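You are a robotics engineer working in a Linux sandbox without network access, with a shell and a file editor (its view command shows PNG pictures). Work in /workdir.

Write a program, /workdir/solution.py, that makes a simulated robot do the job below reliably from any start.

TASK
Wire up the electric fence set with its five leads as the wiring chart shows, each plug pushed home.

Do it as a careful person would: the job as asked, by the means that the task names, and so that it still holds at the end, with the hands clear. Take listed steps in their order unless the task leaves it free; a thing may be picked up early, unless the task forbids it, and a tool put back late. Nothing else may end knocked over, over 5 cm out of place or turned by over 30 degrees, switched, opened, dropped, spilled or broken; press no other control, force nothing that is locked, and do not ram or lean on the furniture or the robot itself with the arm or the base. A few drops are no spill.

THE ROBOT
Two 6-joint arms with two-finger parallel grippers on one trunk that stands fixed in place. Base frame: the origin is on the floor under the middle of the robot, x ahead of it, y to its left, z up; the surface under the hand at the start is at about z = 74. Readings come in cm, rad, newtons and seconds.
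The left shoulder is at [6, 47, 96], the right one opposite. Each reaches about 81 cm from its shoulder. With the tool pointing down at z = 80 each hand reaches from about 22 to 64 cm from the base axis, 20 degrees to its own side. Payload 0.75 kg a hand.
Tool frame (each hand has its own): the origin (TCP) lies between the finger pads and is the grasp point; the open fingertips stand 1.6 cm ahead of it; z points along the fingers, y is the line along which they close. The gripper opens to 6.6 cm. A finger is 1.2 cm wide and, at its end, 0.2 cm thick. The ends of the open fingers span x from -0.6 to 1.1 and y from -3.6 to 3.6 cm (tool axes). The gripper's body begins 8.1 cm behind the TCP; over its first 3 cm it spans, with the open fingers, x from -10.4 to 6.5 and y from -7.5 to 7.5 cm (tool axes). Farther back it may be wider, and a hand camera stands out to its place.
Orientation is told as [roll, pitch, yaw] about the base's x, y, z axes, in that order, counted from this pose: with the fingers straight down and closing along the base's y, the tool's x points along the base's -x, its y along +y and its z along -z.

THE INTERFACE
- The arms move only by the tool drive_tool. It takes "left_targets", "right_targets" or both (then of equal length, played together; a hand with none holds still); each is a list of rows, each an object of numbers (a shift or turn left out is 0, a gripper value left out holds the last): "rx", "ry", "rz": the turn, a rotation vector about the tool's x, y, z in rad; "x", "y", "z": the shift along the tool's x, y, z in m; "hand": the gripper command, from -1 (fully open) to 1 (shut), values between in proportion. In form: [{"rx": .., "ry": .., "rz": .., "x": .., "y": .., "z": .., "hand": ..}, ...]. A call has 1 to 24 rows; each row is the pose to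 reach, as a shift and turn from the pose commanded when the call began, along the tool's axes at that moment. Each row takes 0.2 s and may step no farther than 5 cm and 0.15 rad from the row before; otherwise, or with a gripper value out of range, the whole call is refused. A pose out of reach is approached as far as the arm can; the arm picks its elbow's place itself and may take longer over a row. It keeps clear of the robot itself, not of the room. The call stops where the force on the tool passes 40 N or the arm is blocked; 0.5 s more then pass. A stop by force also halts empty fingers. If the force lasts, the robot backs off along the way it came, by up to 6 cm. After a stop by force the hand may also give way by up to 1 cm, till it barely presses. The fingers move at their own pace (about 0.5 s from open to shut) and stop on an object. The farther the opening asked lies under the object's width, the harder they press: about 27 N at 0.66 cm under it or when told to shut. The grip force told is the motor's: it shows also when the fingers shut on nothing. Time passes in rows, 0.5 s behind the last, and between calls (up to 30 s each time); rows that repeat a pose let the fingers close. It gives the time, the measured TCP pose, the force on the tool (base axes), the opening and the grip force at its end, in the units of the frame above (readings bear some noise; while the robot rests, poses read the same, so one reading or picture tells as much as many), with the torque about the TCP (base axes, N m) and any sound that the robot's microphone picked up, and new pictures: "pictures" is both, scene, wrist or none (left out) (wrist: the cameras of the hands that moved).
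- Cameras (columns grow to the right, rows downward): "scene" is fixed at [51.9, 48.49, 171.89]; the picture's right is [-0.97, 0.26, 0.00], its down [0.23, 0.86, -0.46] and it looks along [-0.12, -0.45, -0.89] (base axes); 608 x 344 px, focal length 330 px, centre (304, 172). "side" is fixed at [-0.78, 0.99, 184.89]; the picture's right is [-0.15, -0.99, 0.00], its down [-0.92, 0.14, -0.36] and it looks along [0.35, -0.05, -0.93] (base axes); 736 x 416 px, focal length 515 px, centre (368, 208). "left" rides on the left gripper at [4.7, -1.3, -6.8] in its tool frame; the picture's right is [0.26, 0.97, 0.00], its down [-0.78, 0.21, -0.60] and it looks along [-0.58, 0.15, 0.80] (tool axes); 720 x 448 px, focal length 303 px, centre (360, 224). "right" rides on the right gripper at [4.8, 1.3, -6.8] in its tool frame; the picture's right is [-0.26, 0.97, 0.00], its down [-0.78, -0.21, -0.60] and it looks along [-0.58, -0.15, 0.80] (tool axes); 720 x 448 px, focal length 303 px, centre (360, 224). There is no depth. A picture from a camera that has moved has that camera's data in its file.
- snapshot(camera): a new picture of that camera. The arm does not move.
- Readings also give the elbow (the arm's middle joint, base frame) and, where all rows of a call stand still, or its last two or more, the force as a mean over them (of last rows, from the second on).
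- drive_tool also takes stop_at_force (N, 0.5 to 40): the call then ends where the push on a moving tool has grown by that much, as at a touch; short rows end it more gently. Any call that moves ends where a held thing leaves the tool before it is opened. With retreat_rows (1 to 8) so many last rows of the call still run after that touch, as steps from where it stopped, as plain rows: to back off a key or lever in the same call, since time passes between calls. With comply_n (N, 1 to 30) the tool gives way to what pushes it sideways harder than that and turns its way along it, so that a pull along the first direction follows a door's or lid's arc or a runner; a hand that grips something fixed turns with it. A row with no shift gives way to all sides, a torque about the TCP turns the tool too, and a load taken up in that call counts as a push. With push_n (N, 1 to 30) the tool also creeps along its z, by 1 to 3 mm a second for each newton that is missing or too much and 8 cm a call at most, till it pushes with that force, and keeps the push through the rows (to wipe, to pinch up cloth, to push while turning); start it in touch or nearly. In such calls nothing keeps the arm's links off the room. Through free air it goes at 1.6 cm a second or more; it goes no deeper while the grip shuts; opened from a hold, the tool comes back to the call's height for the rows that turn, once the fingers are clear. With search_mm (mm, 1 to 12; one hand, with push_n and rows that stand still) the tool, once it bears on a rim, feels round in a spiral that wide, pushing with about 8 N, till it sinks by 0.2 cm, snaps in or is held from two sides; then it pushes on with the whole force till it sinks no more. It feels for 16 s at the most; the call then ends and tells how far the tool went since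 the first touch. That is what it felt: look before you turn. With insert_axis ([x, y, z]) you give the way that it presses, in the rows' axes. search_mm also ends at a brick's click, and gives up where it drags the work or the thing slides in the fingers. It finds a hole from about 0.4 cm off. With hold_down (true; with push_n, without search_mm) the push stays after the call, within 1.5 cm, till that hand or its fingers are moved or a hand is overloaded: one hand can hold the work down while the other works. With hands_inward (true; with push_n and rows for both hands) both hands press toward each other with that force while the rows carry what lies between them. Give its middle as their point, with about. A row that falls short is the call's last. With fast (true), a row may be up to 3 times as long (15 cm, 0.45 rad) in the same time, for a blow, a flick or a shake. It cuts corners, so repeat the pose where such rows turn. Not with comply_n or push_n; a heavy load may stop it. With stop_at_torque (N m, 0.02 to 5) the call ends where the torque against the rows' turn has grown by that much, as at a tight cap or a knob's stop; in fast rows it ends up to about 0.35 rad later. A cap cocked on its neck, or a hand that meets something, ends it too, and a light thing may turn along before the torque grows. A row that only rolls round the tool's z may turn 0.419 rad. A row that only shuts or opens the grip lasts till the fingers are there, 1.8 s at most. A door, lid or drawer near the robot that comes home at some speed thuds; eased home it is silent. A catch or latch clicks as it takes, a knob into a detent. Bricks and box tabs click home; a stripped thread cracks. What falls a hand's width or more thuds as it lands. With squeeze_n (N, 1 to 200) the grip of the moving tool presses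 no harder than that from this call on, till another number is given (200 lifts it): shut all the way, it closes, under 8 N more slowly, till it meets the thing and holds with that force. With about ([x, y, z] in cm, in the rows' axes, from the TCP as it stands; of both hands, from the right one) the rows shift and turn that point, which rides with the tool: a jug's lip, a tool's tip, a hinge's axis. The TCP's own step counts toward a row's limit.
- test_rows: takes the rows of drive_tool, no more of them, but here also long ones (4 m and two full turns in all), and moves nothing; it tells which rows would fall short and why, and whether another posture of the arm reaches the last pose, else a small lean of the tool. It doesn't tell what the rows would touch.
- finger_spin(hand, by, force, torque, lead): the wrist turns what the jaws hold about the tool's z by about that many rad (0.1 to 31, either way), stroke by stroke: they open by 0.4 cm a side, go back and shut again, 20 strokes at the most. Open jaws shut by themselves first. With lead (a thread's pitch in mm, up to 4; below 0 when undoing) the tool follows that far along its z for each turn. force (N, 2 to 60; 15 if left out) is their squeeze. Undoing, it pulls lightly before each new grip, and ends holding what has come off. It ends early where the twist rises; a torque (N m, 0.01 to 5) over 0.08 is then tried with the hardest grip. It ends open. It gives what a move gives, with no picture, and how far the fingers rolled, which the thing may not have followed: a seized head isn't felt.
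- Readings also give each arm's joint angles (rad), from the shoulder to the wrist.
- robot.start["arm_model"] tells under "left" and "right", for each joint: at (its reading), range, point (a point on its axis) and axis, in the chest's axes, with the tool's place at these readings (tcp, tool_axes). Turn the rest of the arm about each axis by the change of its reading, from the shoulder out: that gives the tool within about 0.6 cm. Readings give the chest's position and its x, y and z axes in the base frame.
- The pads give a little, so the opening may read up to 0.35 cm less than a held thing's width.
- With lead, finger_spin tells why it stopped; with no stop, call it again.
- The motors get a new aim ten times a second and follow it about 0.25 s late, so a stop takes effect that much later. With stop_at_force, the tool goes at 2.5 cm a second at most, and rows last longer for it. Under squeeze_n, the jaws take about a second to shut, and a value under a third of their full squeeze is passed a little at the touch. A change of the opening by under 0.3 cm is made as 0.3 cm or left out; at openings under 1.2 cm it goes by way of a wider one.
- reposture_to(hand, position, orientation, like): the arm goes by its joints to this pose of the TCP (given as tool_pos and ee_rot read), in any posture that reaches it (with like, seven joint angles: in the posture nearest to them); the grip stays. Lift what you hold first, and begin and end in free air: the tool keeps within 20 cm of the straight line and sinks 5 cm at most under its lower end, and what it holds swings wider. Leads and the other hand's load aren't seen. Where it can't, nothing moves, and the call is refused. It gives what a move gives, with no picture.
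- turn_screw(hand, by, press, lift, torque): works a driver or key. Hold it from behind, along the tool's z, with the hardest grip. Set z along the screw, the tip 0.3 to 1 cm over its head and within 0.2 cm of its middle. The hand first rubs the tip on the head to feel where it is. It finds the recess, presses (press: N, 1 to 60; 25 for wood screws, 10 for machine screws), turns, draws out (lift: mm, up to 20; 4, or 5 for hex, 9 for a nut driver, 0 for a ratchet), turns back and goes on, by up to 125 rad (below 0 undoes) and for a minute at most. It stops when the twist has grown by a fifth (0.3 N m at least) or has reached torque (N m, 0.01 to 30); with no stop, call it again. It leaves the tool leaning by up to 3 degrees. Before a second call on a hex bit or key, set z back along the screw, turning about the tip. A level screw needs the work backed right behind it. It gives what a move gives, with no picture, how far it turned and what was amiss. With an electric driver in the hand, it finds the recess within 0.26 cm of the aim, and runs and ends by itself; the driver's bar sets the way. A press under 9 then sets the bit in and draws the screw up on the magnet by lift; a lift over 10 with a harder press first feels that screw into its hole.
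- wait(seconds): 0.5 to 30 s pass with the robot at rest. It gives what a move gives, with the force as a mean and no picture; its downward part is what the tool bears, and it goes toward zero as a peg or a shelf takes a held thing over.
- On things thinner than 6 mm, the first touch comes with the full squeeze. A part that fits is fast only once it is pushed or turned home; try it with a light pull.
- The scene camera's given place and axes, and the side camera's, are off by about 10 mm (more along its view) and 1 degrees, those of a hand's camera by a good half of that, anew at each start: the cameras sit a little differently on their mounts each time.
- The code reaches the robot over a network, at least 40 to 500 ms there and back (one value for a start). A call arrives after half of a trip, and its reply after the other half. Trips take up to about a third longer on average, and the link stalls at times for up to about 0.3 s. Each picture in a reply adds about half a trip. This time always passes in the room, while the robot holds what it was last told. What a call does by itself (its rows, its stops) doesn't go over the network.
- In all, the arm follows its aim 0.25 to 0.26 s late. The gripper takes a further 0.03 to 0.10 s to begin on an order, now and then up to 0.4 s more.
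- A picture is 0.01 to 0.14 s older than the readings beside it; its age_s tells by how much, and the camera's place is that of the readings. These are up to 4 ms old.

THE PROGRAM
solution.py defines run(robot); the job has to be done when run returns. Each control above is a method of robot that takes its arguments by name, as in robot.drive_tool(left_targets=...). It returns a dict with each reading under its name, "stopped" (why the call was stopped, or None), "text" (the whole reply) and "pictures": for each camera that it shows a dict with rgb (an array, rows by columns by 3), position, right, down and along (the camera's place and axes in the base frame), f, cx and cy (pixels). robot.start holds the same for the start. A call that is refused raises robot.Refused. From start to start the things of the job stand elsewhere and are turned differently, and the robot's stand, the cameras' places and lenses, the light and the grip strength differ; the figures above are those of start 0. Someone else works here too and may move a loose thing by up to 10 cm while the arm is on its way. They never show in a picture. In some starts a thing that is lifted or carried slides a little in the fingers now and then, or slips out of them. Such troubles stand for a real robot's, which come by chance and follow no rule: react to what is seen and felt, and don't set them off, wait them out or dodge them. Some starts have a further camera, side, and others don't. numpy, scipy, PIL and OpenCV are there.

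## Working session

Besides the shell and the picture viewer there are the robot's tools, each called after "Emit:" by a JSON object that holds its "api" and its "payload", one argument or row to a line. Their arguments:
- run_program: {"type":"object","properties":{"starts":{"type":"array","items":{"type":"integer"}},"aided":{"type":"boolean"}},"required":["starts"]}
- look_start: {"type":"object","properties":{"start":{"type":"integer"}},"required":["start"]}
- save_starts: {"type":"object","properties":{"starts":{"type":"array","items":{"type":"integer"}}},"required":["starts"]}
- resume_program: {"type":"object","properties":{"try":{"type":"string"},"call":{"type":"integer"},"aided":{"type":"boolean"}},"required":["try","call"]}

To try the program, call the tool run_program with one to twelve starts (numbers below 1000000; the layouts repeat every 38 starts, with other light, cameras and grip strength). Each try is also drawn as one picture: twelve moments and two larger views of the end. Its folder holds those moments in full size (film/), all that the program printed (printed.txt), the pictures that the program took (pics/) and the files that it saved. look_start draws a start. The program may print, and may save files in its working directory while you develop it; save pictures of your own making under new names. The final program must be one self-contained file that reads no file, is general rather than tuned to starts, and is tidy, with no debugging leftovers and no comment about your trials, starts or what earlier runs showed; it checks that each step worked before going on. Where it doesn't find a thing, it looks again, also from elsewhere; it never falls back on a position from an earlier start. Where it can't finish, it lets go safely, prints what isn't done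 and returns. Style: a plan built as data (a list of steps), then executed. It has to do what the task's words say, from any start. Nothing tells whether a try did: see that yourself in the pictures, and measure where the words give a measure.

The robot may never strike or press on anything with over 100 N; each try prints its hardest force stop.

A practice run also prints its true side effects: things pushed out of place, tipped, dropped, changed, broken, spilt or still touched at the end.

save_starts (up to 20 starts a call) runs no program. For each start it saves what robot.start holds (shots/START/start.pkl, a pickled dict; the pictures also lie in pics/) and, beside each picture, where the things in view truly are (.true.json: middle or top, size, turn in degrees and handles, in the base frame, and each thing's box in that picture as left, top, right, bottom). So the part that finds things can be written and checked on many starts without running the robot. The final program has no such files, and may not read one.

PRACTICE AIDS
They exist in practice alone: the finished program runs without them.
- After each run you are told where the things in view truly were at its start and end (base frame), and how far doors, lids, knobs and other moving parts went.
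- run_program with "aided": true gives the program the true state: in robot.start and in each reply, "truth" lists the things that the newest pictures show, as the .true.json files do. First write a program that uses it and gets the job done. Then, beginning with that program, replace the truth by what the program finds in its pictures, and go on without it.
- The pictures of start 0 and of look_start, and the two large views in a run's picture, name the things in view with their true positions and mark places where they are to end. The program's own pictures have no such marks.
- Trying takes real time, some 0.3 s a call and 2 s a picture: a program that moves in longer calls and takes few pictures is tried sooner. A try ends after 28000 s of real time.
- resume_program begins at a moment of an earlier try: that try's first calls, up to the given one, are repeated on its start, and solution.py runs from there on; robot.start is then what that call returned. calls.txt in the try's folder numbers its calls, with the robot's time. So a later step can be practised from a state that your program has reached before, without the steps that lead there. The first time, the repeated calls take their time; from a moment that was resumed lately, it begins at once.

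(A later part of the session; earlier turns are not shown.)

View /workdir/runs/022_start0/film.png

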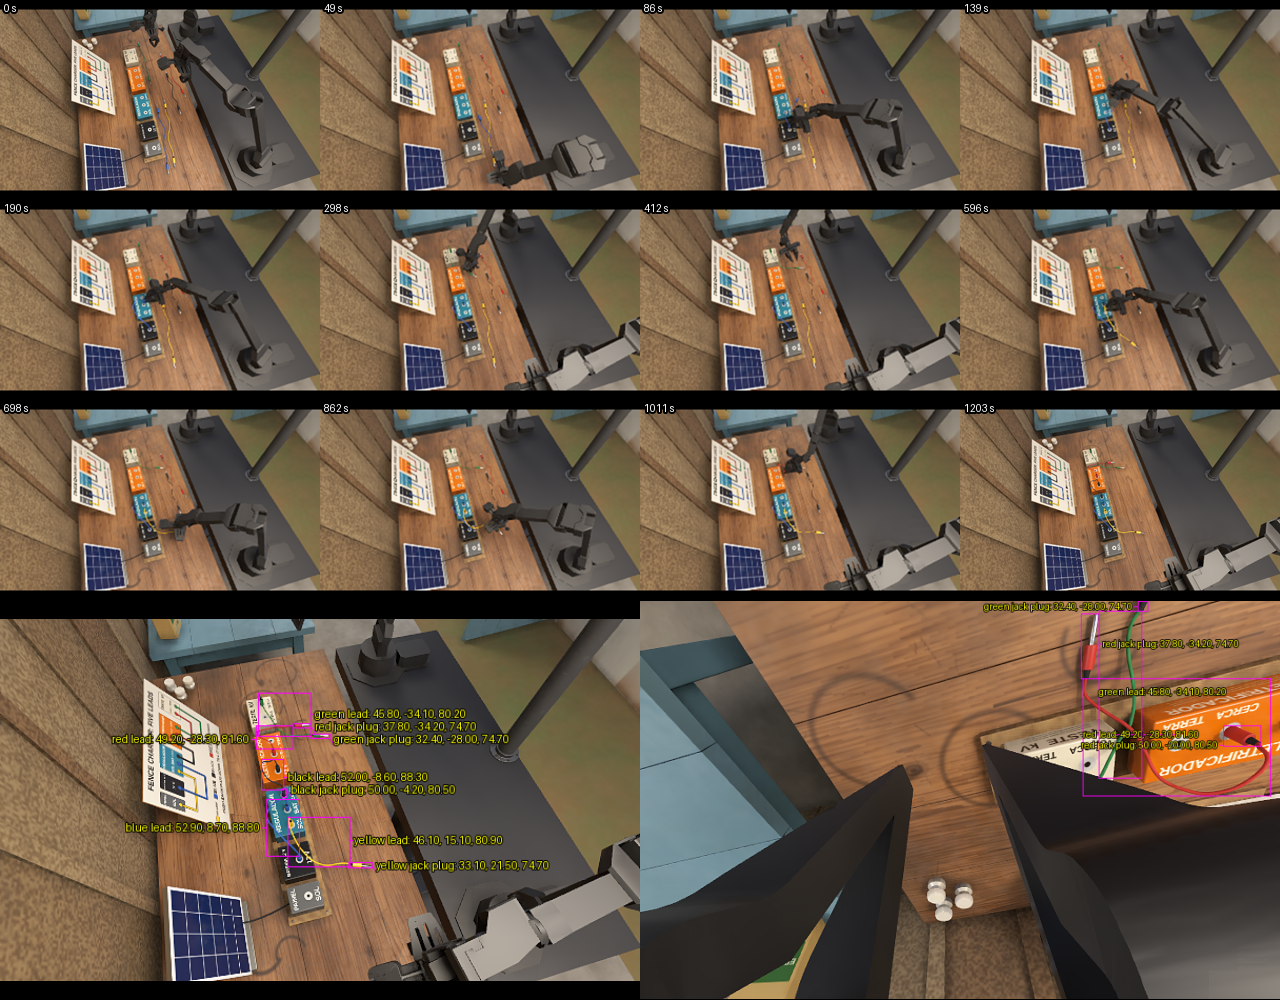

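```bash
cd /workdir; sed -n '/^plug in blue BATERIA/,/^blue plug in REGULADOR BAT/p' runs/022_start0/log.txt | cut -c1-230 | grep -v '^   miss' | head -230
```

```text
plug in blue BATERIA 12 V left [45.74 37.83 74.42] via [44.14 16.88 82.8 ] after (array([43.16, 12.78, 74.7 ]), array([-0.08, -1.  ,  0.  ]))
grasp [90.  0.] 1 cost 6.0 DETOUR
  [14] t=36 l n=14 p=[45.35 38.08 80.76] e=[-0.03 -0.03  0.93] F=[0 0 3] w=2.83 q=[ 0.22  0.43  1.88  0.01  0.83 -1.44] PIC  
     candidate blue [45.7  37.48 74.42] [0.09 1.   0.04] dip 0 colour 1.60 support 0.62
     candidate blue [45.67 37.62 74.82] [ 0.15  0.94 -0.32] dip 0.45 colour 1.67 support 0.62
     candidate blue [45.67 37.62 74.82] [ 0.15  0.94 -0.32] dip 0.9 colour 1.67 support 0.62
   refind [45.71 37.46 74.39] [ 0.1   0.99 -0.03] moved [-0.03 -0.37 -0.04] 0.63 2
  [15] t=38 l n=4 p=[45.24 37.86 76.92] e=[-0.58  0.17  0.12] F=[-4  0  2] w=2.83 q=[ 0.21  0.52  1.89  0.07  0.73 -1.49] PIC  
     candidate blue [45.69 37.4  74.4 ] [ 0.13  0.99 -0.03] dip 0 colour 1.53 support 0.49
     candidate blue [45.66 37.61 74.53] [ 0.19  0.9  -0.4 ] dip 0.45 colour 1.67 support 0.47
     candidate blue [45.63 37.5  74.65] [ 0.21  0.7  -0.69] dip 0.9 colour 1.58 support 0.48
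   refind [45.7  37.35 74.28] [ 0.14  0.98 -0.1 ] moved [-0.01 -0.12 -0.1 ] 0.51 2
  [16] t=40 l n=2 p=[45.82 37.7  76.03] e=[-0.01  0.02  0.47] F=[-4  0  2] w=2.83 q=[ 0.17  0.54  1.88  0.19  0.69 -1.65]   
  [17] t=40 l n=1 p=[45.92 37.69 75.73] e=[0.65 0.09 0.58] F=[ 0 -1  3] w=2.83 q=[ 0.17  0.55  1.89  0.19  0.68 -1.65]   
  [18] t=41 l n=1 p=[45.97 37.71 75.71] e=[0.66 0.13 0.86] F=[ 0  3 16] w=2.92 q=[ 0.17  0.55  1.89  0.2   0.67 -1.66]   
   at grasp, miss along 0.15 across 0.21 up 0.28 Fz 16.2
  [19] t=42 l n=1 p=[45.97 37.72 75.72] e=[0.   0.01 0.01] F=[0 3 9] w=2.92 q=[ 0.17  0.55  1.89  0.21  0.68 -1.65]   
  [20] t=44 l n=4 p=[45.79 37.7  75.71] e=[-0.18 -0.01  0.  ] F=[-3  3  9] w=1.28 q=[ 0.17  0.55  1.89  0.21  0.68 -1.65]   
  [21] t=45 l n=5 p=[45.55 37.71 78.5 ] e=[-0.66  0.05 -1.42] F=[ 1  0 -4] w=1.26 q=[ 0.17  0.48  1.89  0.19  0.76 -1.62] PIC  
   held [1.12 0.08 0.98] s 0.94 n 1.15 angle 99.6 skew -1.5 tip [ 4.1  -0.    0.47] 0.40
spot [40.14 43.69 74.7 ] [0. 1. 0.] cost 2.0
  [22] t=48 l n=5 p=[40.28 43.03 81.14] e=[ 0.12 -0.35 -0.1 ] F=[ 7  0 -2] w=1.26 q=[ 0.01  0.28  2.14  0.29  0.72 -1.75]   
  [23] t=49 l n=5 p=[40.15 42.82 76.88] e=[0.62 0.15 1.01] F=[ 3 -1  2] w=1.26 q=[ 0.01  0.39  2.17  0.35  0.58 -1.84]   
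  [24] t=50 l n=1 p=[39.83 42.72 76.32] e=[-0.13  0.04  0.24] F=[-4  1  2] w=1.26 q=[ 0.02  0.4   2.17  0.35  0.58 -1.84]   
  [25] t=51 l n=1 p=[39.75 42.69 76.06] e=[-0.16  0.07  0.31] F=[-5  0  2] w=1.26 q=[ 0.02  0.41  2.16  0.35  0.58 -1.84]   
  [26] t=52 l n=1 p=[39.76 42.62 75.79] e=[-0.02 -0.    0.31] F=[-4  1  3] w=1.26 q=[ 0.02  0.42  2.16  0.35  0.57 -1.85]   
  [27] t=53 l n=1 p=[39.78 42.62 75.74] e=[ 0.   -0.    0.54] F=[-7  2  9] w=1.26 q=[ 0.02  0.42  2.16  0.35  0.57 -1.85]   
  [28] t=54 l n=1 p=[39.79 42.62 75.74] e=[0.01 0.   0.  ] F=[-3  1  7] w=1.26 q=[ 0.02  0.42  2.16  0.35  0.57 -1.84]   
  [29] t=55 l n=3 p=[39.63 42.61 75.75] e=[-0.15 -0.01  0.01] F=[-7  1 14] w=2.58 q=[ 0.02  0.42  2.16  0.34  0.58 -1.83]   
  [30] t=56 l n=3 p=[39.39 42.62 79.21] e=[-0.67 -0.09 -1.14] F=[-1  0 -4] w=2.77 q=[ 0.02  0.32  2.16  0.29  0.69 -1.77]   
grasp [55.  0.] 1 cost 1.0 direct
  [31] t=59 l n=9 p=[40.39 39.77 80.38] e=[0.24 0.13 0.61] F=[-5  4  1] w=2.77 q=[ 0.5   0.49  1.94 -0.6   1.1  -0.65] PIC  
     candidate blue [39.83 42.06 74.  ] [0.02 1.   0.03] dip 0 colour 1.70 support 0.63
     candidate blue [39.84 41.55 75.71] [ 0.07  0.94 -0.34] dip 0.45 colour 0.00 support 0.48
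     candidate blue [39.67 43.84 77.74] [ 0.06  0.36 -0.93] dip 0.9 colour 0.00 support 0.64
   refind [39.83 42.08 73.93] [0.02 1.   0.04] moved [-0.31 -0.28 -0.77] 0.63 2
  [32] t=61 l n=4 p=[39.95 41.35 76.81] e=[ 0.52 -0.25  0.72] F=[ 1 -2  3] w=2.77 q=[ 0.48  0.58  1.97 -0.67  1.02 -0.6 ] PIC  
     candidate blue [39.68 41.96 74.14] [0.02 1.   0.02] dip 0 colour 1.70 support 0.71
     candidate blue [39.79 42.01 73.74] [ 0.09  0.98 -0.19] dip 0.45 colour 0.00 support 0.61
     candidate blue [39.69 44.07 76.73] [ 0.1   0.45 -0.89] dip 0.9 colour 0.00 support 0.26
   refind [39.68 41.96 74.13] [0.02 1.   0.02] moved [-0.15 -0.12  0.21] 0.71 2
  [33] t=62 l n=2 p=[39.63 41.28 75.72] e=[ 0.45 -0.23  0.58] F=[ 2 -2  3] w=2.77 q=[ 0.48  0.6   1.99 -0.67  0.98 -0.58]   
  [34] t=63 l n=1 p=[39.56 41.39 75.44] e=[-0.17  0.06  0.33] F=[-4  1  3] w=2.77 q=[ 0.47  0.6   1.99 -0.67  0.98 -0.58]   
  [35] t=64 l n=1 p=[39.65 41.39 75.23] e=[0.01 0.18 0.4 ] F=[-7  4  8] w=2.73 q=[ 0.47  0.61  1.98 -0.67  0.98 -0.57]   
  [36] t=65 l n=1 p=[39.67 41.39 75.23] e=[0.01 0.18 0.49] F=[-7  5  9] w=2.71 q=[ 0.47  0.61  1.98 -0.67  0.98 -0.57]   
  [37] t=66 l n=1 p=[39.67 41.38 75.22] e=[0.01 0.19 0.49] F=[-8  6 12] w=2.71 q=[ 0.47  0.61  1.98 -0.67  0.98 -0.57]   
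   at grasp, miss along 0.13 across 0.00 up 0.06 Fz 11.6
  [38] t=66 l n=1 p=[39.68 41.38 75.22] e=[0.01 0.   0.  ] F=[-5  2  7] w=2.69 q=[ 0.48  0.61  1.98 -0.68  0.98 -0.57]   
  [39] t=68 l n=4 p=[39.84 41.3  75.2 ] e=[ 0.17 -0.08 -0.02] F=[-2  2  5] w=1.26 q=[ 0.48  0.62  1.98 -0.68  0.98 -0.57]   
  [40] t=70 l n=5 p=[39.76 41.24 78.09] e=[ 0.02 -0.14 -1.  ] F=[ 6 -2 -5] w=1.26 q=[ 0.48  0.53  1.99 -0.64  1.04 -0.63] PIC  
   held [1.07 0.11 1.79] s 1.88 n 0.89 angle 56.3 skew -0.2 tip [3.59 0.11 3.47] 0.78
  [41] t=75 l n=22 p=[43.04 16.86 87.76] e=[-0.18  0.36  0.51] F=[-3  6  3] w=1.26 q=[ 0.98  0.39  2.04 -1.56  0.79  2.26]   
  [42] t=76 l n=1 p=[43.62 16.58 87.86] e=[-0.22 -0.17  0.67] F=[-5  6  2] w=1.26 q=[ 0.97  0.4   2.02 -1.55  0.78  2.26]   
  [43] t=77 l n=3 p=[44.25 15.01 87.15] e=[0.04 0.11 0.41] F=[-2  6  3] w=1.26 q=[ 0.98  0.46  1.95 -1.52  0.79  2.23] PIC  
   held [1.16 0.05 1.83] s 1.98 n 0.87 angle 56.1 skew -0.3 tip [3.67 0.04 3.52] 0.70
   ring [49.1  16.46 79.78] moved [-1.04 -0.42 -0.52] tilt [1.57 0.36] 0.84
  [44] t=79 l n=4 p=[46.79 15.07 85.83] e=[-0.11 -0.09  0.56] F=[-5  5  1] w=1.26 q=[ 0.92  0.51  1.88 -1.53  0.73  2.21] PIC  
   held [1.18 0.08 1.8 ] s 1.98 n 0.84 angle 56.2 skew -0.1 tip [3.69 0.07 3.49] 0.63
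   ring [49.37 16.59 79.92] moved [ 0.07  0.08 -0.  ] tilt [-0.02  0.07] 0.84
  [45] t=80 l n=3 p=[48.44 16.43 85.44] e=[ 0.13 -0.39  0.82] F=[ 0 -1  2] w=1.26 q=[ 0.87  0.52  1.88 -1.57  0.69  2.2 ]   
  [46] t=82 l n=2 p=[48.53 16.52 85.27] e=[ 0.22 -0.27  0.8 ] F=[-1 -1  1] w=1.26 q=[ 0.87  0.52  1.88 -1.58  0.69  2.2 ] PIC  
   held [1.16 0.04 1.8 ] s 1.96 n 0.85 angle 56.0 skew -0.1 tip [3.67 0.03 3.49] 0.65
   last look [ 0.    0.03 -0.01] 0.88
  [47] t=83 l n=1 p=[48.49 16.56 85.09] e=[ 0.27 -0.09  0.82] F=[-1  0  3] w=1.26 q=[ 0.87  0.53  1.88 -1.58  0.69  2.21]   
  [48] t=84 l n=1 p=[48.54 16.52 84.93] e=[0.07 0.21 0.5 ] F=[-4  3  2] w=1.26 q=[ 0.87  0.53  1.88 -1.59  0.68  2.22]   
  [49] t=84 l n=1 p=[48.57 16.45 84.81] e=[0.06 0.07 0.49] F=[-3  4  2] w=1.26 q=[ 0.87  0.54  1.88 -1.59  0.68  2.22]   
  [50] t=85 l n=1 p=[48.6  16.42 84.73] e=[0.09 0.01 0.62] F=[-3  5  3] w=1.24 q=[ 0.87  0.54  1.88 -1.6   0.69  2.23]   
  [51] t=86 l n=1 p=[48.64 16.39 84.75] e=[ 0.14 -0.02  0.79] F=[-4  6  6] w=1.24 q=[ 0.87  0.54  1.88 -1.6   0.69  2.23]   
  [52] t=87 l n=1 p=[48.72 16.38 84.74] e=[0.18 0.01 0.74] F=[-5  6  6] w=1.26 q=[ 0.86  0.54  1.88 -1.61  0.68  2.23]   
  [53] t=88 l n=1 p=[48.74 16.37 84.73] e=[ 0.15 -0.03  0.77] F=[-7  8  9] w=1.26 q=[ 0.87  0.54  1.88 -1.61  0.69  2.23]   
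  [54] t=89 l n=1 p=[48.79 16.36 84.7 ] e=[ 0.18 -0.02  0.77] F=[-8  8 10] w=1.26 q=[ 0.86  0.55  1.88 -1.61  0.69  2.23]   
   entry 0 depth 0.21
  [55] t=89 l n=1 p=[48.81 16.36 84.7 ] e=[ 0.21 -0.04  0.72] F=[-6  8  8] w=1.26 q=[ 0.86  0.55  1.88 -1.62  0.69  2.24] PIC  
  [56] t=90 l n=2 p=[48.67 16.53 84.7 ] e=[-0.1   0.34 -1.84] F=[ 2  2 -4] w=1.26 q=[ 0.87  0.54  1.87 -1.58  0.69  2.2 ]   
  [57] t=92 l n=3 p=[48.78 16.18 85.93] e=[-0.16  0.19 -0.84] F=[ 0  1 -5] w=1.26 q=[ 0.87  0.52  1.86 -1.54  0.69  2.15]   
  [58] t=93 l n=4 p=[47.05 15.03 86.04] e=[ 0.25 -0.26 -0.29] F=[ 6 -5 -4] w=1.26 q=[ 0.92  0.51  1.88 -1.54  0.72  2.2 ] PIC  
   held [1.19 0.05 1.78] s 1.95 n 0.88 angle 58.0 skew 0.3 tip [3.76 0.06 3.39] 0.61
   ring [49.39 16.57 79.9 ] moved [ 0.01 -0.06 -0.01] tilt [0.11 0.  ] 0.96
  [59] t=95 l n=3 p=[48.43 16.36 86.12] e=[ 0.25 -0.49  1.55] F=[ 0 -2  3] w=1.26 q=[ 0.87  0.51  1.9  -1.64  0.7   2.27]   
  [60] t=96 l n=2 p=[48.31 16.52 85.47] e=[ 0.11 -0.45  0.98] F=[ 2 -1  3] w=1.26 q=[ 0.87  0.52  1.92 -1.68  0.7   2.31] PIC  
   held [1.2  0.03 1.76] s 1.94 n 0.86 angle 58.1 skew 0.2 tip [3.77 0.04 3.36] 0.64
   last look [-0.09  0.09 -0.03] 0.94
  [61] t=97 l n=1 p=[48.2  16.73 85.2 ] e=[-0.13 -0.1  -0.81] F=[ 2 -4 -2] w=1.26 q=[ 0.87  0.52  1.93 -1.69  0.7   2.33]   
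  [62] t=98 l n=1 p=[48.24 16.76 85.21] e=[-0.11 -0.02  0.54] F=[-2  2  1] w=1.26 q=[ 0.87  0.52  1.93 -1.7   0.7   2.33]   
  [63] t=99 l n=1 p=[48.18 16.82 85.07] e=[-0.03  0.22  0.39] F=[-2  5  3] w=1.26 q=[ 0.87  0.52  1.93 -1.68  0.7   2.32]   
  [64] t=100 l n=1 p=[48.18 16.79 84.98] e=[-0.04  0.2   0.44] F=[-3  4  2] w=1.26 q=[ 0.87  0.53  1.92 -1.68  0.7   2.32]   
  [65] t=101 l n=1 p=[48.25 16.63 84.9 ] e=[0.04 0.07 0.47] F=[-4  6  2] w=1.26 q=[ 0.87  0.53  1.92 -1.69  0.7   2.33]   
  [66] t=101 l n=1 p=[48.24 16.62 84.81] e=[-0.02  0.11  0.51] F=[-4  5  1] w=1.26 q=[ 0.87  0.53  1.92 -1.69  0.7   2.32]   
  [67] t=102 l n=1 p=[48.36 16.61 84.72] e=[-0.04 -0.13  0.53] F=[-5  4  3] w=1.26 q=[ 0.87  0.54  1.92 -1.7   0.7   2.33]   
  [68] t=103 l n=1 p=[48.46 16.6  84.61] e=[ 0.03 -0.1   0.55] F=[-4  4  4] w=1.26 q=[ 0.87  0.54  1.91 -1.7   0.7   2.33]   
  [69] t=104 l n=1 p=[48.51 16.58 84.54] e=[ 0.12 -0.18  0.78] F=[-3  6  5] w=1.26 q=[ 0.87  0.55  1.91 -1.7   0.7   2.34]   
  [70] t=105 l n=1 p=[48.58 16.67 84.29] e=[ 0.17 -0.04  0.65] F=[-3  5  3] w=1.26 q=[ 0.87  0.55  1.91 -1.71  0.71  2.34]   
  [71] t=106 l n=1 p=[48.59 16.65 84.05] e=[ 0.2  -0.09  0.69] F=[-3  4  4] w=1.26 q=[ 0.87  0.56  1.91 -1.71  0.71  2.35]   
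   entry 1 depth 0.80
  [72] t=106 l n=1 p=[48.59 16.65 84.03] e=[ 0.19 -0.13  0.66] F=[-3  4  3] w=1.26 q=[ 0.87  0.56  1.91 -1.71  0.71  2.35] PIC  
  [73] t=110 l n=15 p=[48.65 16.81 81.62] e=[ 0.25  0.03 -1.75] F=[ 1  3 14] w=1.26 q=[ 0.87  0.63  1.91 -1.84  0.74  2.5 ]   heard: snap
   push 18 front over hole [ 2.94  1.7  -1.76] True
  [74] t=112 l n=8 p=[48.62 16.8  81.64] e=[ 0.   -0.07  0.59] F=[-3  4  7] w=1.26 q=[ 0.87  0.63  1.91 -1.83  0.74  2.48]   
  [75] t=113 l n=1 p=[48.63 16.8  81.64] e=[ 0.04 -0.06  0.57] F=[-4  4  8] w=1.26 q=[ 0.87  0.63  1.91 -1.82  0.74  2.48] PIC  
  [76] t=116 l n=3 p=[48.62 16.82 81.63] e=[ 0.03 -0.04  0.56] F=[-1  2  0] w=2.56 q=[ 0.87  0.63  1.91 -1.82  0.74  2.47]   
  [77] t=117 l n=3 p=[47.01 17.11 81.76] e=[-0.22  0.26 -1.75] F=[ 5 -4 -4] w=2.56 q=[ 0.89  0.6   1.96 -1.79  0.74  2.47]   
  [78] t=118 l n=2 p=[47.03 17.05 82.8 ] e=[-0.58  0.44 -1.  ] F=[-1  0 -4] w=2.56 q=[ 0.89  0.57  1.95 -1.74  0.73  2.4 ]   
  [79] t=120 l n=4 p=[43.03 16.99 85.71] e=[ 0.36 -0.13 -0.2 ] F=[ 3 -5 -4] w=2.56 q=[ 0.98  0.45  2.05 -1.64  0.79  2.38] PIC  
   truth [('blu', [50.0, 17.0, 80.5], -78.0, 1), ('blu', [39.3, -4.9, 74.7], 133.0, 82)]
blue plug in BATERIA 12 V: home
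  [80] t=123 l n=16 p=[ 39.17  13.89 105.08] e=[-0.42  0.18  0.83] F=[-8  6 -5] w=1.26 q=[0.77 0.42 1.01 0.04 1.74 0.54] PIC  
     candidate blue [40.   -4.19 74.48] [-0.57 -0.81 -0.15] dip 0 colour 1.58 support 0.59
     candidate blue [39.8  -3.61 75.86] [-0.39 -0.8  -0.46] dip 0.45 colour 1.68 support 0.55
     candidate blue [39.35 -3.25 77.06] [ 0.3  -0.22 -0.93] dip 0.9 colour 0.00 support 0.66
  [81] t=126 l n=8 p=[37.27 -3.31 88.51] e=[0.14 0.26 0.55] F=[-6 12 -1] w=1.26 q=[ 1.04  0.92  0.68 -0.08  1.46  0.81] PIC  
     candidate blue [39.85 -4.49 74.33] [-0.58 -0.81 -0.09] dip 0 colour 1.70 support 0.63
     candidate blue [39.8  -4.45 74.49] [-0.56 -0.81 -0.18] dip 0.45 colour 1.70 support 0.61
     candidate blue [39.04 -4.29 76.7 ] [ 0.12 -0.26 -0.96] dip 0.9 colour 0.00 support 0.50
found blue [(array([39.85, -4.49, 74.33]), array([-0.58, -0.81, -0.09]), np.float64(1.06))] expected [array([43.16, 12.78, 74.7 ])]
   truth [('blu', [50.0, 17.0, 80.5], -78.0, 1), ('blu', [39.3, -4.9, 74.7], 133.0, 82)]
plug in blue REGULADOR BAT left [39.85 -4.49 74.33] via None after None
grasp [75.  6.] 1 cost 10.7 DETOUR
  [82] t=130 l n=13 p=[40.1  -3.94 80.29] e=[ 0.3  -0.69  0.74] F=[ 2 -4  2] w=2.77 q=[0.94 1.   0.81 0.14 1.14 1.85] PIC  
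     candidate blue [39.7  -4.32 74.56] [-0.56 -0.82 -0.13] dip 0 colour 1.70 support 0.73
     candidate blue [39.7  -4.32 74.59] [-0.56 -0.81 -0.15] dip 0.45 colour 1.70 support 0.73
     candidate blue [39.66 -4.41 74.74] [-0.45 -0.63 -0.64] dip 0.9 colour 1.67 support 0.52
   refind [39.7  -4.32 74.57] [-0.56 -0.81 -0.13] moved [-0.15  0.16  0.24] 0.73 2
  [83] t=132 l n=3 p=[39.33 -3.88 76.46] e=[ 0.01  0.38 -0.31] F=[-7 10  2] w=2.77 q=[0.97 1.07 0.81 0.09 1.11 1.91] PIC  
     candidate blue [39.74 -4.29 74.5 ] [-0.56 -0.82 -0.05] dip 0 colour 1.60 support 0.60
     candidate blue [39.69 -4.39 74.71] [-0.56 -0.8  -0.21] dip 0.45 colour 1.69 support 0.62
     candidate blue [37.56 -7.14 78.13] [-0.07 -0.05 -1.  ] dip 0.9 colour 0.00 support 0.54
   refind [39.7  -4.38 74.7 ] [-0.56 -0.81 -0.2 ] moved [-0.   -0.06  0.13] 0.62 2
  [84] t=133 l n=1 p=[39.6  -4.26 75.66] e=[ 0.19 -0.07  0.19] F=[-9 13  3] w=2.79 q=[0.99 1.13 0.71 0.02 1.17 1.95]   
  [85] t=134 l n=1 p=[39.67 -4.34 75.68] e=[-0.11 -0.28  0.75] F=[-12  16  10] w=2.88 q=[0.99 1.13 0.7  0.01 1.17 1.95]   
  [86] t=135 l n=1 p=[39.69 -4.36 75.68] e=[-0.2  -0.01 -0.57] F=[0 1 6] w=2.88 q=[0.98 1.13 0.7  0.02 1.17 1.95]   
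  [87] t=136 l n=1 p=[39.89 -4.39 75.71] e=[-0.07 -0.07 -0.54] F=[-3  4  1] w=2.77 q=[0.98 1.14 0.7  0.01 1.17 1.95]   
  [88] t=136 l n=1 p=[39.98 -4.45 75.71] e=[ 0.   -0.06 -0.56] F=[  6 -11   7] w=2.79 q=[0.98 1.13 0.71 0.02 1.15 1.95]   
  [89] t=137 l n=1 p=[39.96 -4.43 75.72] e=[ 0.15  0.13 -0.55] F=[  7 -11   8] w=2.75 q=[0.98 1.12 0.72 0.01 1.14 1.95]   
  [90] t=138 l n=1 p=[39.95 -4.42 75.73] e=[ 0.17  0.14 -0.54] F=[  8 -11   7] w=2.75 q=[0.98 1.12 0.73 0.02 1.13 1.95]   
   at grasp, miss along -0.01 across -0.33 up 0.11 Fz 7.0
  [91] t=139 l n=1 p=[39.96 -4.42 75.73] e=[0.01 0.   0.  ] F=[ 7 -9 11] w=2.77 q=[0.98 1.11 0.75 0.02 1.12 1.95]   
  [92] t=141 l n=4 p=[39.85 -4.33 75.71] e=[-0.1   0.09 -0.02] F=[-6 10  4] w=1.26 q=[0.98 1.11 0.75 0.02 1.13 1.95]   
  [93] t=142 l n=5 p=[39.41 -3.69 76.92] e=[-0.65  0.89 -3.35] F=[ 0 -1 -4] w=1.26 q=[0.98 1.08 0.76 0.02 1.18 1.95] PIC  
   held [1.3  0.05 1.45] s 1.63 n 1.07 angle 75.2 skew 0.8 tip [4.23 0.09 2.22] 0.52
spot [34.1   1.88 74.7 ] [-0.34 -0.94  0.  ] cost 3.3
  [94] t=145 l n=6 p=[34.99  4.13 81.02] e=[-0.09 -0.12 -0.27] F=[ 7 -8 -2] w=1.26 q=[0.89 0.65 1.48 0.29 0.87 1.96]   
  [95] t=146 l n=5 p=[34.8   3.35 77.3 ] e=[0.22 0.06 1.47] F=[-4  7  2] w=1.26 q=[0.91 0.73 1.48 0.31 0.77 1.96]   
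  [96] t=147 l n=1 p=[34.57  3.4  76.39] e=[ 0.05 -0.04  0.59] F=[-5  6  2] w=1.26 q=[0.91 0.75 1.48 0.31 0.76 1.97]   
  [97] t=148 l n=1 p=[34.64  3.29 76.19] e=[ 0.07 -0.06  0.53] F=[-5  5  2] w=1.26 q=[0.91 0.75 1.47 0.31 0.76 1.97]   
  [98] t=149 l n=1 p=[34.68  3.27 75.83] e=[ 0.15 -0.14  0.52] F=[-4  5  2] w=1.26 q=[0.91 0.76 1.47 0.31 0.75 1.97]   
  [99] t=150 l n=1 p=[34.74  3.16 75.63] e=[ 0.22 -0.28  0.72] F=[-2  3  2] w=1.26 q=[0.91 0.77 1.47 0.31 0.74 1.97]   
  [100] t=150 l n=1 p=[34.81  3.04 75.58] e=[ 0.24 -0.31  0.89] F=[-6  9  7] w=1.26 q=[0.91 0.77 1.47 0.31 0.74 1.97]   
  [101] t=151 l n=1 p=[34.84  2.99 75.58] e=[ 0.29 -0.41  1.07] F=[-4  6  8] w=1.26 q=[0.91 0.77 1.46 0.31 0.75 1.97]   
  [102] t=152 l n=1 p=[34.88  2.95 75.56] e=[ 0.34 -0.4   1.07] F=[-6  9 11] w=1.26 q=[0.91 0.77 1.46 0.32 0.74 1.96]   
  [103] t=153 l n=1 p=[34.95  2.79 75.6 ] e=[ 0.07 -0.16  0.04] F=[-4  6  2] w=1.26 q=[0.91 0.77 1.46 0.32 0.74 1.97]   
  [104] t=154 l n=3 p=[34.95  2.71 75.62] e=[ 0.07 -0.24  0.06] F=[-2  3  1] w=2.77 q=[0.91 0.77 1.46 0.32 0.74 1.96]   
  [105] t=156 l n=3 p=[34.87  2.83 78.26] e=[-0.38  0.37 -2.27] F=[-1  1 -5] w=2.77 q=[0.91 0.72 1.45 0.3  0.81 1.99]   
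grasp [55.  0.] 1 cost 0.7 direct
  [106] t=158 l n=6 p=[35.59  5.38 80.55] e=[-0.05 -0.33 -0.08] F=[ 4 -5 -4] w=2.77 q=[0.74 0.63 1.68 0.9  0.75 1.33] PIC  
     candidate blue [34.46  2.31 74.33] [-0.84 -0.54 -0.05] dip 0 colour 1.62 support 0.59
     candidate blue [34.46  2.31 74.35] [-0.84 -0.54 -0.06] dip 0.45 colour 1.61 support 0.59
     candidate blue [34.83  2.62 77.29] [-0.41 -0.31 -0.86] dip 0.9 colour 0.00 support 0.54
   refind [34.19  2.1  73.39] [-0.84 -0.54  0.03] moved [-0.37 -1.02 -1.31] 0.68 2
grasp [90.  0.] 1 cost 6.0 DETOUR
  [107] t=161 l n=10 p=[34.46  2.   80.33] e=[ 0.37 -0.15  1.38] F=[-5  6  1] w=2.77 q=[1.   0.78 1.23 0.02 1.09 1.59] PIC  
     candidate blue [34.63  2.27 73.55] [-0.85 -0.53 -0.04] dip 0 colour 1.66 support 0.58
     candidate blue [34.28  1.86 74.81] [-0.82 -0.47 -0.32] dip 0.45 colour 1.70 support 0.65
     candidate blue [34.28  1.86 74.84] [-0.82 -0.47 -0.32] dip 0.9 colour 1.70 support 0.64
   refind [34.31  1.91 74.63] [-0.83 -0.49 -0.25] moved [ 0.12 -0.19  1.24] 0.68 2
grasp [61.  6.] 1 cost 1.6 direct
  [108] t=163 l n=4 p=[35.05  2.96 79.71] e=[-0.25  0.07 -1.28] F=[ 6 -9 -2] w=2.77 q=[0.89 0.76 1.32 0.31 1.01 1.26] PIC  
     candidate blue [34.47  2.05 74.36] [-0.84 -0.53 -0.08] dip 0 colour 1.70 support 0.75
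     candidate blue [34.47  2.06 74.39] [-0.84 -0.53 -0.09] dip 0.45 colour 1.70 support 0.75
     candidate blue [34.39  1.99 74.73] [-0.77 -0.47 -0.43] dip 0.9 colour 1.70 support 0.57
   refind [34.47  2.06 74.37] [-0.84 -0.53 -0.08] moved [ 0.16  0.14 -0.26] 0.75 2
  [109] t=165 l n=3 p=[34.67  2.39 78.07] e=[ 0.26 -0.47  1.6 ] F=[-2  2  1] w=2.77 q=[0.84 0.81 1.33 0.52 1.   1.1 ] PIC  
     candidate blue [34.49  2.13 74.34] [-0.84 -0.54 -0.04] dip 0 colour 1.70 support 0.79
     candidate blue [34.49  2.13 74.36] [-0.84 -0.54 -0.05] dip 0.45 colour 1.70 support 0.79
     candidate blue [34.28  1.88 75.68] [-0.79 -0.47 -0.38] dip 0.9 colour 1.62 support 0.50
   refind [34.49  2.13 74.34] [-0.84 -0.54 -0.04] moved [ 0.02  0.07 -0.03] 0.79 2
  [110] t=167 l n=4 p=[34.69  2.63 76.14] e=[-0.12 -0.04  0.51] F=[-7  6  2] w=2.77 q=[0.82 0.86 1.33 0.58 0.99 1.05]   
  [111] t=167 l n=1 p=[34.83  2.48 76.06] e=[ 0.06 -0.27  0.69] F=[-6  7  2] w=2.77 q=[0.82 0.86 1.32 0.58 1.   1.05]   
  [112] t=168 l n=1 p=[34.92  2.38 76.14] e=[ 0.09 -0.24  0.93] F=[-7  8  9] w=2.77 q=[0.82 0.86 1.31 0.59 1.   1.06]   
  [113] t=169 l n=1 p=[35.01  2.25 76.14] e=[ 0.37 -0.55  1.09] F=[-4  3 10] w=2.77 q=[0.82 0.87 1.31 0.59 0.99 1.06]   
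   at grasp, miss along 0.01 across -0.36 up 0.48 Fz 10.2
  [114] t=170 l n=1 p=[35.01  2.23 76.15] e=[ 0.   -0.02  0.01] F=[-3  3  7] w=2.77 q=[0.82 0.87 1.31 0.59 0.99 1.06]   
  [115] t=172 l n=4 p=[35.02  2.21 76.18] e=[ 0.01 -0.04  0.04] F=[-3  2  5] w=1.26 q=[0.82 0.87 1.31 0.59 0.99 1.06]   
  [116] t=173 l n=5 p=[34.7   2.6  78.29] e=[-0.56  0.64 -2.29] F=[ 0  1 -4] w=1.26 q=[0.82 0.82 1.31 0.57 1.05 1.08] PIC  
   held [0.71 0.01 2.51] s 1.95 n 1.74 angle 57.6 skew -1.2 tip [ 3.27 -0.05  4.14] 0.68
  [117] t=177 l n=15 p=[43.01  0.82 88.31] e=[ 0.36 -0.1   1.51] F=[ 0 -4  2] w=1.26 q=[ 1.17  0.75  1.34 -1.22  1.01  1.89]   
  [118] t=178 l n=4 p=[43.25 -0.93 87.7 ] e=[0.02 0.15 1.07] F=[-4 10  1] w=1.26 q=[ 1.18  0.82  1.25 -1.2   1.03  1.87] PIC  
   held [ 0.78 -0.    2.44] s 1.90 n 1.72 angle 59.8 skew -1.8 tip [ 3.39 -0.1   3.96] 0.66
   ring [49.36  0.31 79.81] moved [-0.74 -0.58 -0.49] tilt [0.71 0.75] 0.94
  [119] t=181 l n=5 p=[46.06 -1.09 85.74] e=[-0.24 -0.12  0.62] F=[-5  9  2] w=1.26 q=[ 1.13  0.9   1.16 -1.22  1.    1.85] PIC  
   held [ 0.77 -0.    2.48] s 1.91 n 1.76 angle 59.9 skew -1.4 tip [ 3.39 -0.08  4.  ] 0.62
   ring [49.49  0.47 79.94] moved [0.04 0.06 0.04] tilt [ 0.22 -0.01] 0.90
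  [120] t=182 l n=3 p=[47.78  0.26 84.96] e=[-0.05 -0.19 -1.19] F=[ 4 -8 -4] w=1.26 q=[ 1.09  0.9   1.19 -1.25  0.96  1.87]   
  [121] t=183 l n=2 p=[47.74  0.48 84.86] e=[-0.06 -0.1  -1.09] F=[  5 -10  -5] w=1.26 q=[ 1.09  0.9   1.2  -1.26  0.96  1.86] PIC  
   held [0.77 0.01 2.46] s 1.89 n 1.75 angle 60.3 skew -1.7 tip [ 3.4  -0.08  3.96] 0.68
   last look [-0.01  0.06 -0.  ] 0.69
  [122] t=185 l n=1 p=[47.73  0.49 84.92] e=[0.15 0.1  0.74] F=[-3  6 -1] w=1.26 q=[ 1.09  0.9   1.2  -1.25  0.96  1.86]   
  [123] t=186 l n=1 p=[47.74  0.47 85.03] e=[0.16 0.08 0.79] F=[-3  6  0] w=1.26 q=[ 1.09  0.9   1.19 -1.25  0.97  1.86]   
  [124] t=186 l n=1 p=[47.74  0.44 85.06] e=[0.16 0.06 0.71] F=[-3  6  0] w=1.26 q=[ 1.09  0.9   1.19 -1.25  0.97  1.86]   
  [125] t=187 l n=1 p=[47.74  0.42 85.08] e=[0.16 0.04 0.7 ] F=[-2  6  0] w=1.26 q=[ 1.09  0.9   1.19 -1.25  0.97  1.86]   
  [126] t=188 l n=1 p=[47.74  0.38 85.13] e=[0.11 0.03 0.77] F=[-3  6  1] w=1.26 q=[ 1.09  0.9   1.19 -1.25  0.97  1.85]   
  [127] t=189 l n=1 p=[47.7   0.31 85.13] e=[ 0.24 -0.19  1.19] F=[ 0 -2  0] w=1.26 q=[ 1.09  0.9   1.19 -1.25  0.97  1.86]   
  [128] t=190 l n=1 p=[47.72  0.3  85.15] e=[ 0.22 -0.24  1.21] F=[ 2 -2  0] w=1.26 q=[ 1.09  0.9   1.19 -1.25  0.97  1.86]   
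  [129] t=190 l n=1 p=[47.64  0.45 84.95] e=[ 0.12 -0.11  0.99] F=[ 2 -4  1] w=1.26 q=[ 1.09  0.9   1.2  -1.26  0.97  1.87]   
  [130] t=191 l n=1 p=[47.66  0.32 84.92] e=[-0.01 -0.02  0.72] F=[-2  4  2] w=1.26 q=[ 1.09  0.9   1.2  -1.26  0.96  1.87]   
  [131] t=192 l n=1 p=[47.66  0.27 84.76] e=[-0.01 -0.46  1.03] F=[ 0 -3  3] w=1.26 q=[ 1.09  0.9   1.2  -1.27  0.95  1.88]   
  [132] t=193 l n=1 p=[47.67  0.22 84.76] e=[ 0.01 -0.33  1.13] F=[ 0 -1  3] w=1.26 q=[ 1.09  0.9   1.2  -1.27  0.95  1.88]   
   entry 0 depth 0.12
  [133] t=194 l n=1 p=[47.68  0.18 84.79] e=[ 0.   -0.33  0.98] F=[ 0 -1  4] w=1.26 q=[ 1.09  0.9   1.2  -1.28  0.95  1.88] PIC  
  [134] t=195 l n=2 p=[47.6   0.33 84.83] e=[-0.18 -0.06 -1.76] F=[ 4 -9 -3] w=1.26 q=[ 1.09  0.89  1.2  -1.26  0.95  1.86]   
  [135] t=196 l n=2 p=[47.59  0.36 85.7 ] e=[-0.31  0.26 -1.34] F=[ 0  2 -4] w=1.26 q=[ 1.09  0.88  1.2  -1.24  0.97  1.83]   
  [136] t=197 l n=3 p=[46.2  -0.86 86.14] e=[0.16 0.01 1.  ] F=[-3  8  0] w=1.26 q=[ 1.13  0.88  1.18 -1.23  0.99  1.85] PIC  
   held [0.81 0.06 2.38] s 1.76 n 1.80 angle 64.4 skew -0.1 tip [3.54 0.06 3.69] 0.62
   ring [49.51  0.5  79.95] moved [ 0.01 -0.03 -0.  ] tilt [-0.03 -0.14] 0.94
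  [137] t=199 l n=3 p=[47.45  0.24 86.01] e=[-0.08 -0.49  1.72] F=[ 1 -3  0] w=1.26 q=[ 1.11  0.88  1.24 -1.38  0.97  2.  ]   
  [138] t=200 l n=2 p=[47.65  0.49 85.52] e=[ 0.13 -0.29  1.38] F=[ 1 -2  2] w=1.26 q=[ 1.1   0.89  1.26 -1.4   0.97  2.03] PIC  
   held [0.83 0.06 2.39] s 1.77 n 1.80 angle 64.6 skew -0.1 tip [3.56 0.05 3.69] 0.67
   last look [-0.05  0.08 -0.07] 0.94
  [139] t=201 l n=1 p=[47.51  0.74 85.1 ] e=[ 0.1   0.22 -1.08] F=[ 4 -6 -2] w=1.26 q=[ 1.1   0.89  1.27 -1.4   0.97  2.04]   
  [140] t=202 l n=1 p=[47.46  0.67 85.15] e=[0.1  0.12 0.72] F=[-4  9  1] w=1.26 q=[ 1.11  0.89  1.27 -1.4   0.97  2.03]   
  [141] t=203 l n=1 p=[47.5   0.54 85.09] e=[0.15 0.   0.61] F=[-5  9  2] w=1.26 q=[ 1.11  0.89  1.26 -1.4   0.97  2.03]   
  [142] t=204 l n=1 p=[47.53  0.48 84.95] e=[ 0.16 -0.05  0.65] F=[-4  9  2] w=1.26 q=[ 1.11  0.9   1.26 -1.4   0.97  2.03]   
  [143] t=205 l n=1 p=[47.55  0.49 84.95] e=[ 0.3  -0.27  1.13] F=[ 1 -2  1] w=1.26 q=[ 1.11  0.9   1.26 -1.41  0.97  2.04]   
  [144] t=205 l n=1 p=[47.54  0.5  84.91] e=[ 0.32 -0.23  1.1 ] F=[ 1 -1  2] w=1.26 q=[ 1.11  0.9   1.26 -1.41  0.97  2.04]   
  [145] t=206 l n=1 p=[47.45  0.53 84.81] e=[ 0.23 -0.21  1.04] F=[ 1 -2  2] w=1.26 q=[ 1.11  0.9   1.27 -1.42  0.97  2.05]   
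  [146] t=207 l n=1 p=[47.37  0.52 84.58] e=[ 0.17 -0.26  0.9 ] F=[ 2 -2  1] w=1.26 q=[ 1.11  0.9   1.27 -1.42  0.97  2.06]   
  [147] t=208 l n=1 p=[47.39  0.51 84.53] e=[-0.   -0.36  1.14] F=[0 1 5] w=1.26 q=[ 1.11  0.9   1.27 -1.43  0.97  2.06]   
  [148] t=209 l n=1 p=[47.4   0.51 84.53] e=[ 0.   -0.3   1.12] F=[-2  3  5] w=1.26 q=[ 1.11  0.9   1.27 -1.43  0.97  2.06]   
  [149] t=210 l n=1 p=[47.56  0.56 84.36] e=[ 0.19 -0.32  1.01] F=[0 1 5] w=1.26 q=[ 1.1   0.91  1.27 -1.44  0.96  2.07]   
  [150] t=210 l n=1 p=[47.45  0.61 83.86] e=[ 0.03 -0.18  0.53] F=[0 2 2] w=1.26 q=[ 1.11  0.91  1.27 -1.44  0.96  2.07]   
   entry 1 depth 0.77
```

```bash
cd /workdir/dev; cat f1.py tile.py; for r in 022_start0 022_start2 021_start0 021_start2; do echo == $r; awk '/^  \[[0-9]+\]/{n=$1; h=$3} /entry|last look|push /{print n, h, $0}' ../runs/$r/log.txt | cut -c1-100; done
```

```text
from dv import *
S=module('p1','p2','p3','p4','p5')
ims=[]
held=S.Plug(np.array([1.08,-0.05,1.63]),np.array([np.sin(0.984),0,np.cos(0.984)]))
for n,c in((144,[50.05,-4.67,80.68]),(145,[49.82,-4.27,80.41]),(147,[49.86,-4.24,80.43])):
    a=getarm(S,f'../runs/021_start0/d/{n:04d}.pkl'); v=a.view()
    h=S.Job.see_held(a,held,(0.1,0.1,0.05,0.06,0.02)); c,nn,s=S.find_ring(v,np.array(c),S.Z_AXIS,(0.2,0.2,0.2)); print(h,c,nn,s)
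    ims.append(draw(v,[S.plug_outline(a.place+a.axes@h.front,a.axes@h.axis,v.place)[0],S.ring_outline(c,nn)[0]],box=[250,0,470,220],k=2.5))
d=load('../runs/021_start0/d/0162.pkl'); ims.append(d['pictures']['right']['rgb'][:,100:650])
tile(ims,2)
import sys,cv2,numpy as np
def tile(ims,cols=2,out='/workdir/dev/t.png',scale=1.0,labels=None):
    ims=[cv2.imread(i) if isinstance(i,str) else i[...,::-1].copy() for i in ims]
    H=max(i.shape[0] for i in ims);W=max(i.shape[1] for i in ims)
    ims=[cv2.copyMakeBorder(i,0,H-i.shape[0],0,W-i.shape[1],0) for i in ims]
    if scale!=1: ims=[cv2.resize(i,None,fx=scale,fy=scale,interpolation=cv2.INTER_AREA if scale<1 else cv2.INTER_CUBIC) for i in ims]
    if labels:
        for i,l in zip(ims,labels): cv2.putText(i,str(l),(3,14),0,0.5,(0,255,255),1)
    while len(ims)%cols: ims.append(np.zeros_like(ims[0]))
    cv2.imwrite(out,np.vstack([np.hstack(ims[k:k+cols]) for k in range(0,len(ims),cols)]))
if __name__=='__main__':
    fs=sys.argv[3:]
    tile(fs,int(sys.argv[1]),scale=float(sys.argv[2]),labels=[f.split('/')[-1][:-4] for f in fs])
== 022_start0
[46] l    last look [ 0.    0.03 -0.01] 0.88
[54] l    entry 0 depth 0.21
[60] l    last look [-0.09  0.09 -0.03] 0.94
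[71] l    entry 1 depth 0.80
[73] l    push 18 front over hole [ 2.94  1.7  -1.76] True
[121] l    last look [-0.01  0.06 -0.  ] 0.69
[132] l    entry 0 depth 0.12
[138] l    last look [-0.05  0.08 -0.07] 0.94
[150] l    entry 1 depth 0.77
[152] l    push 18 front over hole [ 4.12 -0.06  9.55] False
[153] l    push 24 front over hole [ 3.96  1.02 -2.84] True
[178] r    last look [0.02 0.04 0.01] 0.49
[187] r    entry 0 depth 0.67
[189] r    push 18 front over hole [ 2.83 -0.45  1.03] False
[190] r    push 24 front over hole [ 4.57 -0.69 -2.22] True
[402] l    last look [-0.03  0.08  0.  ] 0.75
[409] l    entry 0 depth 0.20
[415] l    last look [-0.02  0.08 -0.02] 0.94
[425] l    entry 1 depth 0.28
[431] l    last look [-0.03  0.08 -0.01] 0.78
[441] l    entry 2 depth 0.68
[443] l    push 18 front over hole [2.8  1.28 0.05] False
[444] l    push 24 front over hole [ 3.85  0.59 -3.12] True
[686] r    last look [ 0.03  0.03 -0.01] 0.78
[698] r    entry 0 depth 0.64
[700] r    push 18 front over hole [ 3.49 -0.34 -1.17] True
[732] r    last look [0.06 0.05 0.02] 0.86
[743] r    entry 0 depth 0.24
[749] r    last look [0.02 0.01 0.03] 0.88
[756] r    entry 1 depth -0.09
[762] r    last look [0.07 0.06 0.02] 0.88
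[771] r    entry 2 depth 0.68
[773] r    push 18 front over hole [ 4.37 -0.17  8.68] False
[774] r    push 24 front over hole [ 4.36 -0.55 -2.03] True
[796] r    last look [0.02 0.02 0.  ] 0.82
[805] r    entry 0 depth 0.67
[807] r    push 18 front over hole [4.56 0.09 8.78] False
[808] r    push 24 front over hole [ 5.46  0.03 -3.28] True
== 022_start2
[44] r    last look [-0.02  0.02  0.02] 0.49
[58] r    entry 0 depth 0.61
[60] r    push 18 front over hole [ 6.15 -0.71  8.32] False
[61] r    push 24 front over hole [ 5.65 -0.7  -2.56] True
[249] r    last look [ 0.   -0.03  0.06] 0.87
[271] l    last look [ 0.07 -0.07 -0.02] 0.88
[282] l    entry 0 depth 0.32
[284] l    push 18 front over hole [2.96 1.27 1.06] False
[285] l    push 24 front over hole [ 4.61  1.61 -1.37] True
[507] l    last look [ 0.11 -0.06 -0.02] 0.93
[517] l    entry 0 depth 0.86
[519] l    push 18 front over hole [4.02 0.32 9.37] False
[520] l    push 24 front over hole [ 4.25  0.99 -0.86] True
[748] r    last look [0.04 0.02 0.07] 0.19
[759] r    entry 0 depth 0.75
[761] r    push 18 front over hole [ 8.67 -0.61 12.62] False
[762] r    push 24 front over hole [12.19 -0.57  3.22] False
[763] r    push 28 front over hole [  6.57  -2.03 -16.64] False
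[802] r    last look [ 0.03 -0.03 -0.01] 0.88
[811] r    entry 0 depth 0.86
[813] r    push 18 front over hole [4.45 1.09 9.43] False
[814] r    push 24 front over hole [ 4.43  1.6  -1.29] True
[839] r    last look [ 0.01 -0.08 -0.06] 0.89
[848] r    entry 0 depth 0.73
[850] r    push 18 front over hole [ 4.38 -0.96 -0.4 ] False
[851] r    push 24 front over hole [ 5.35 -0.56 -3.22] True
== 021_start0
[147] r    last look [0.04 0.03 0.02] 0.88
[157] r    push 16 front over hole [ 4.22 -0.41  9.34]
[158] r    push 22 front over hole [ 4.42 -0.39 -2.32]
[159] r    push 1 front over hole [ 3.18 -0.75 -2.23]
== 021_start2
```

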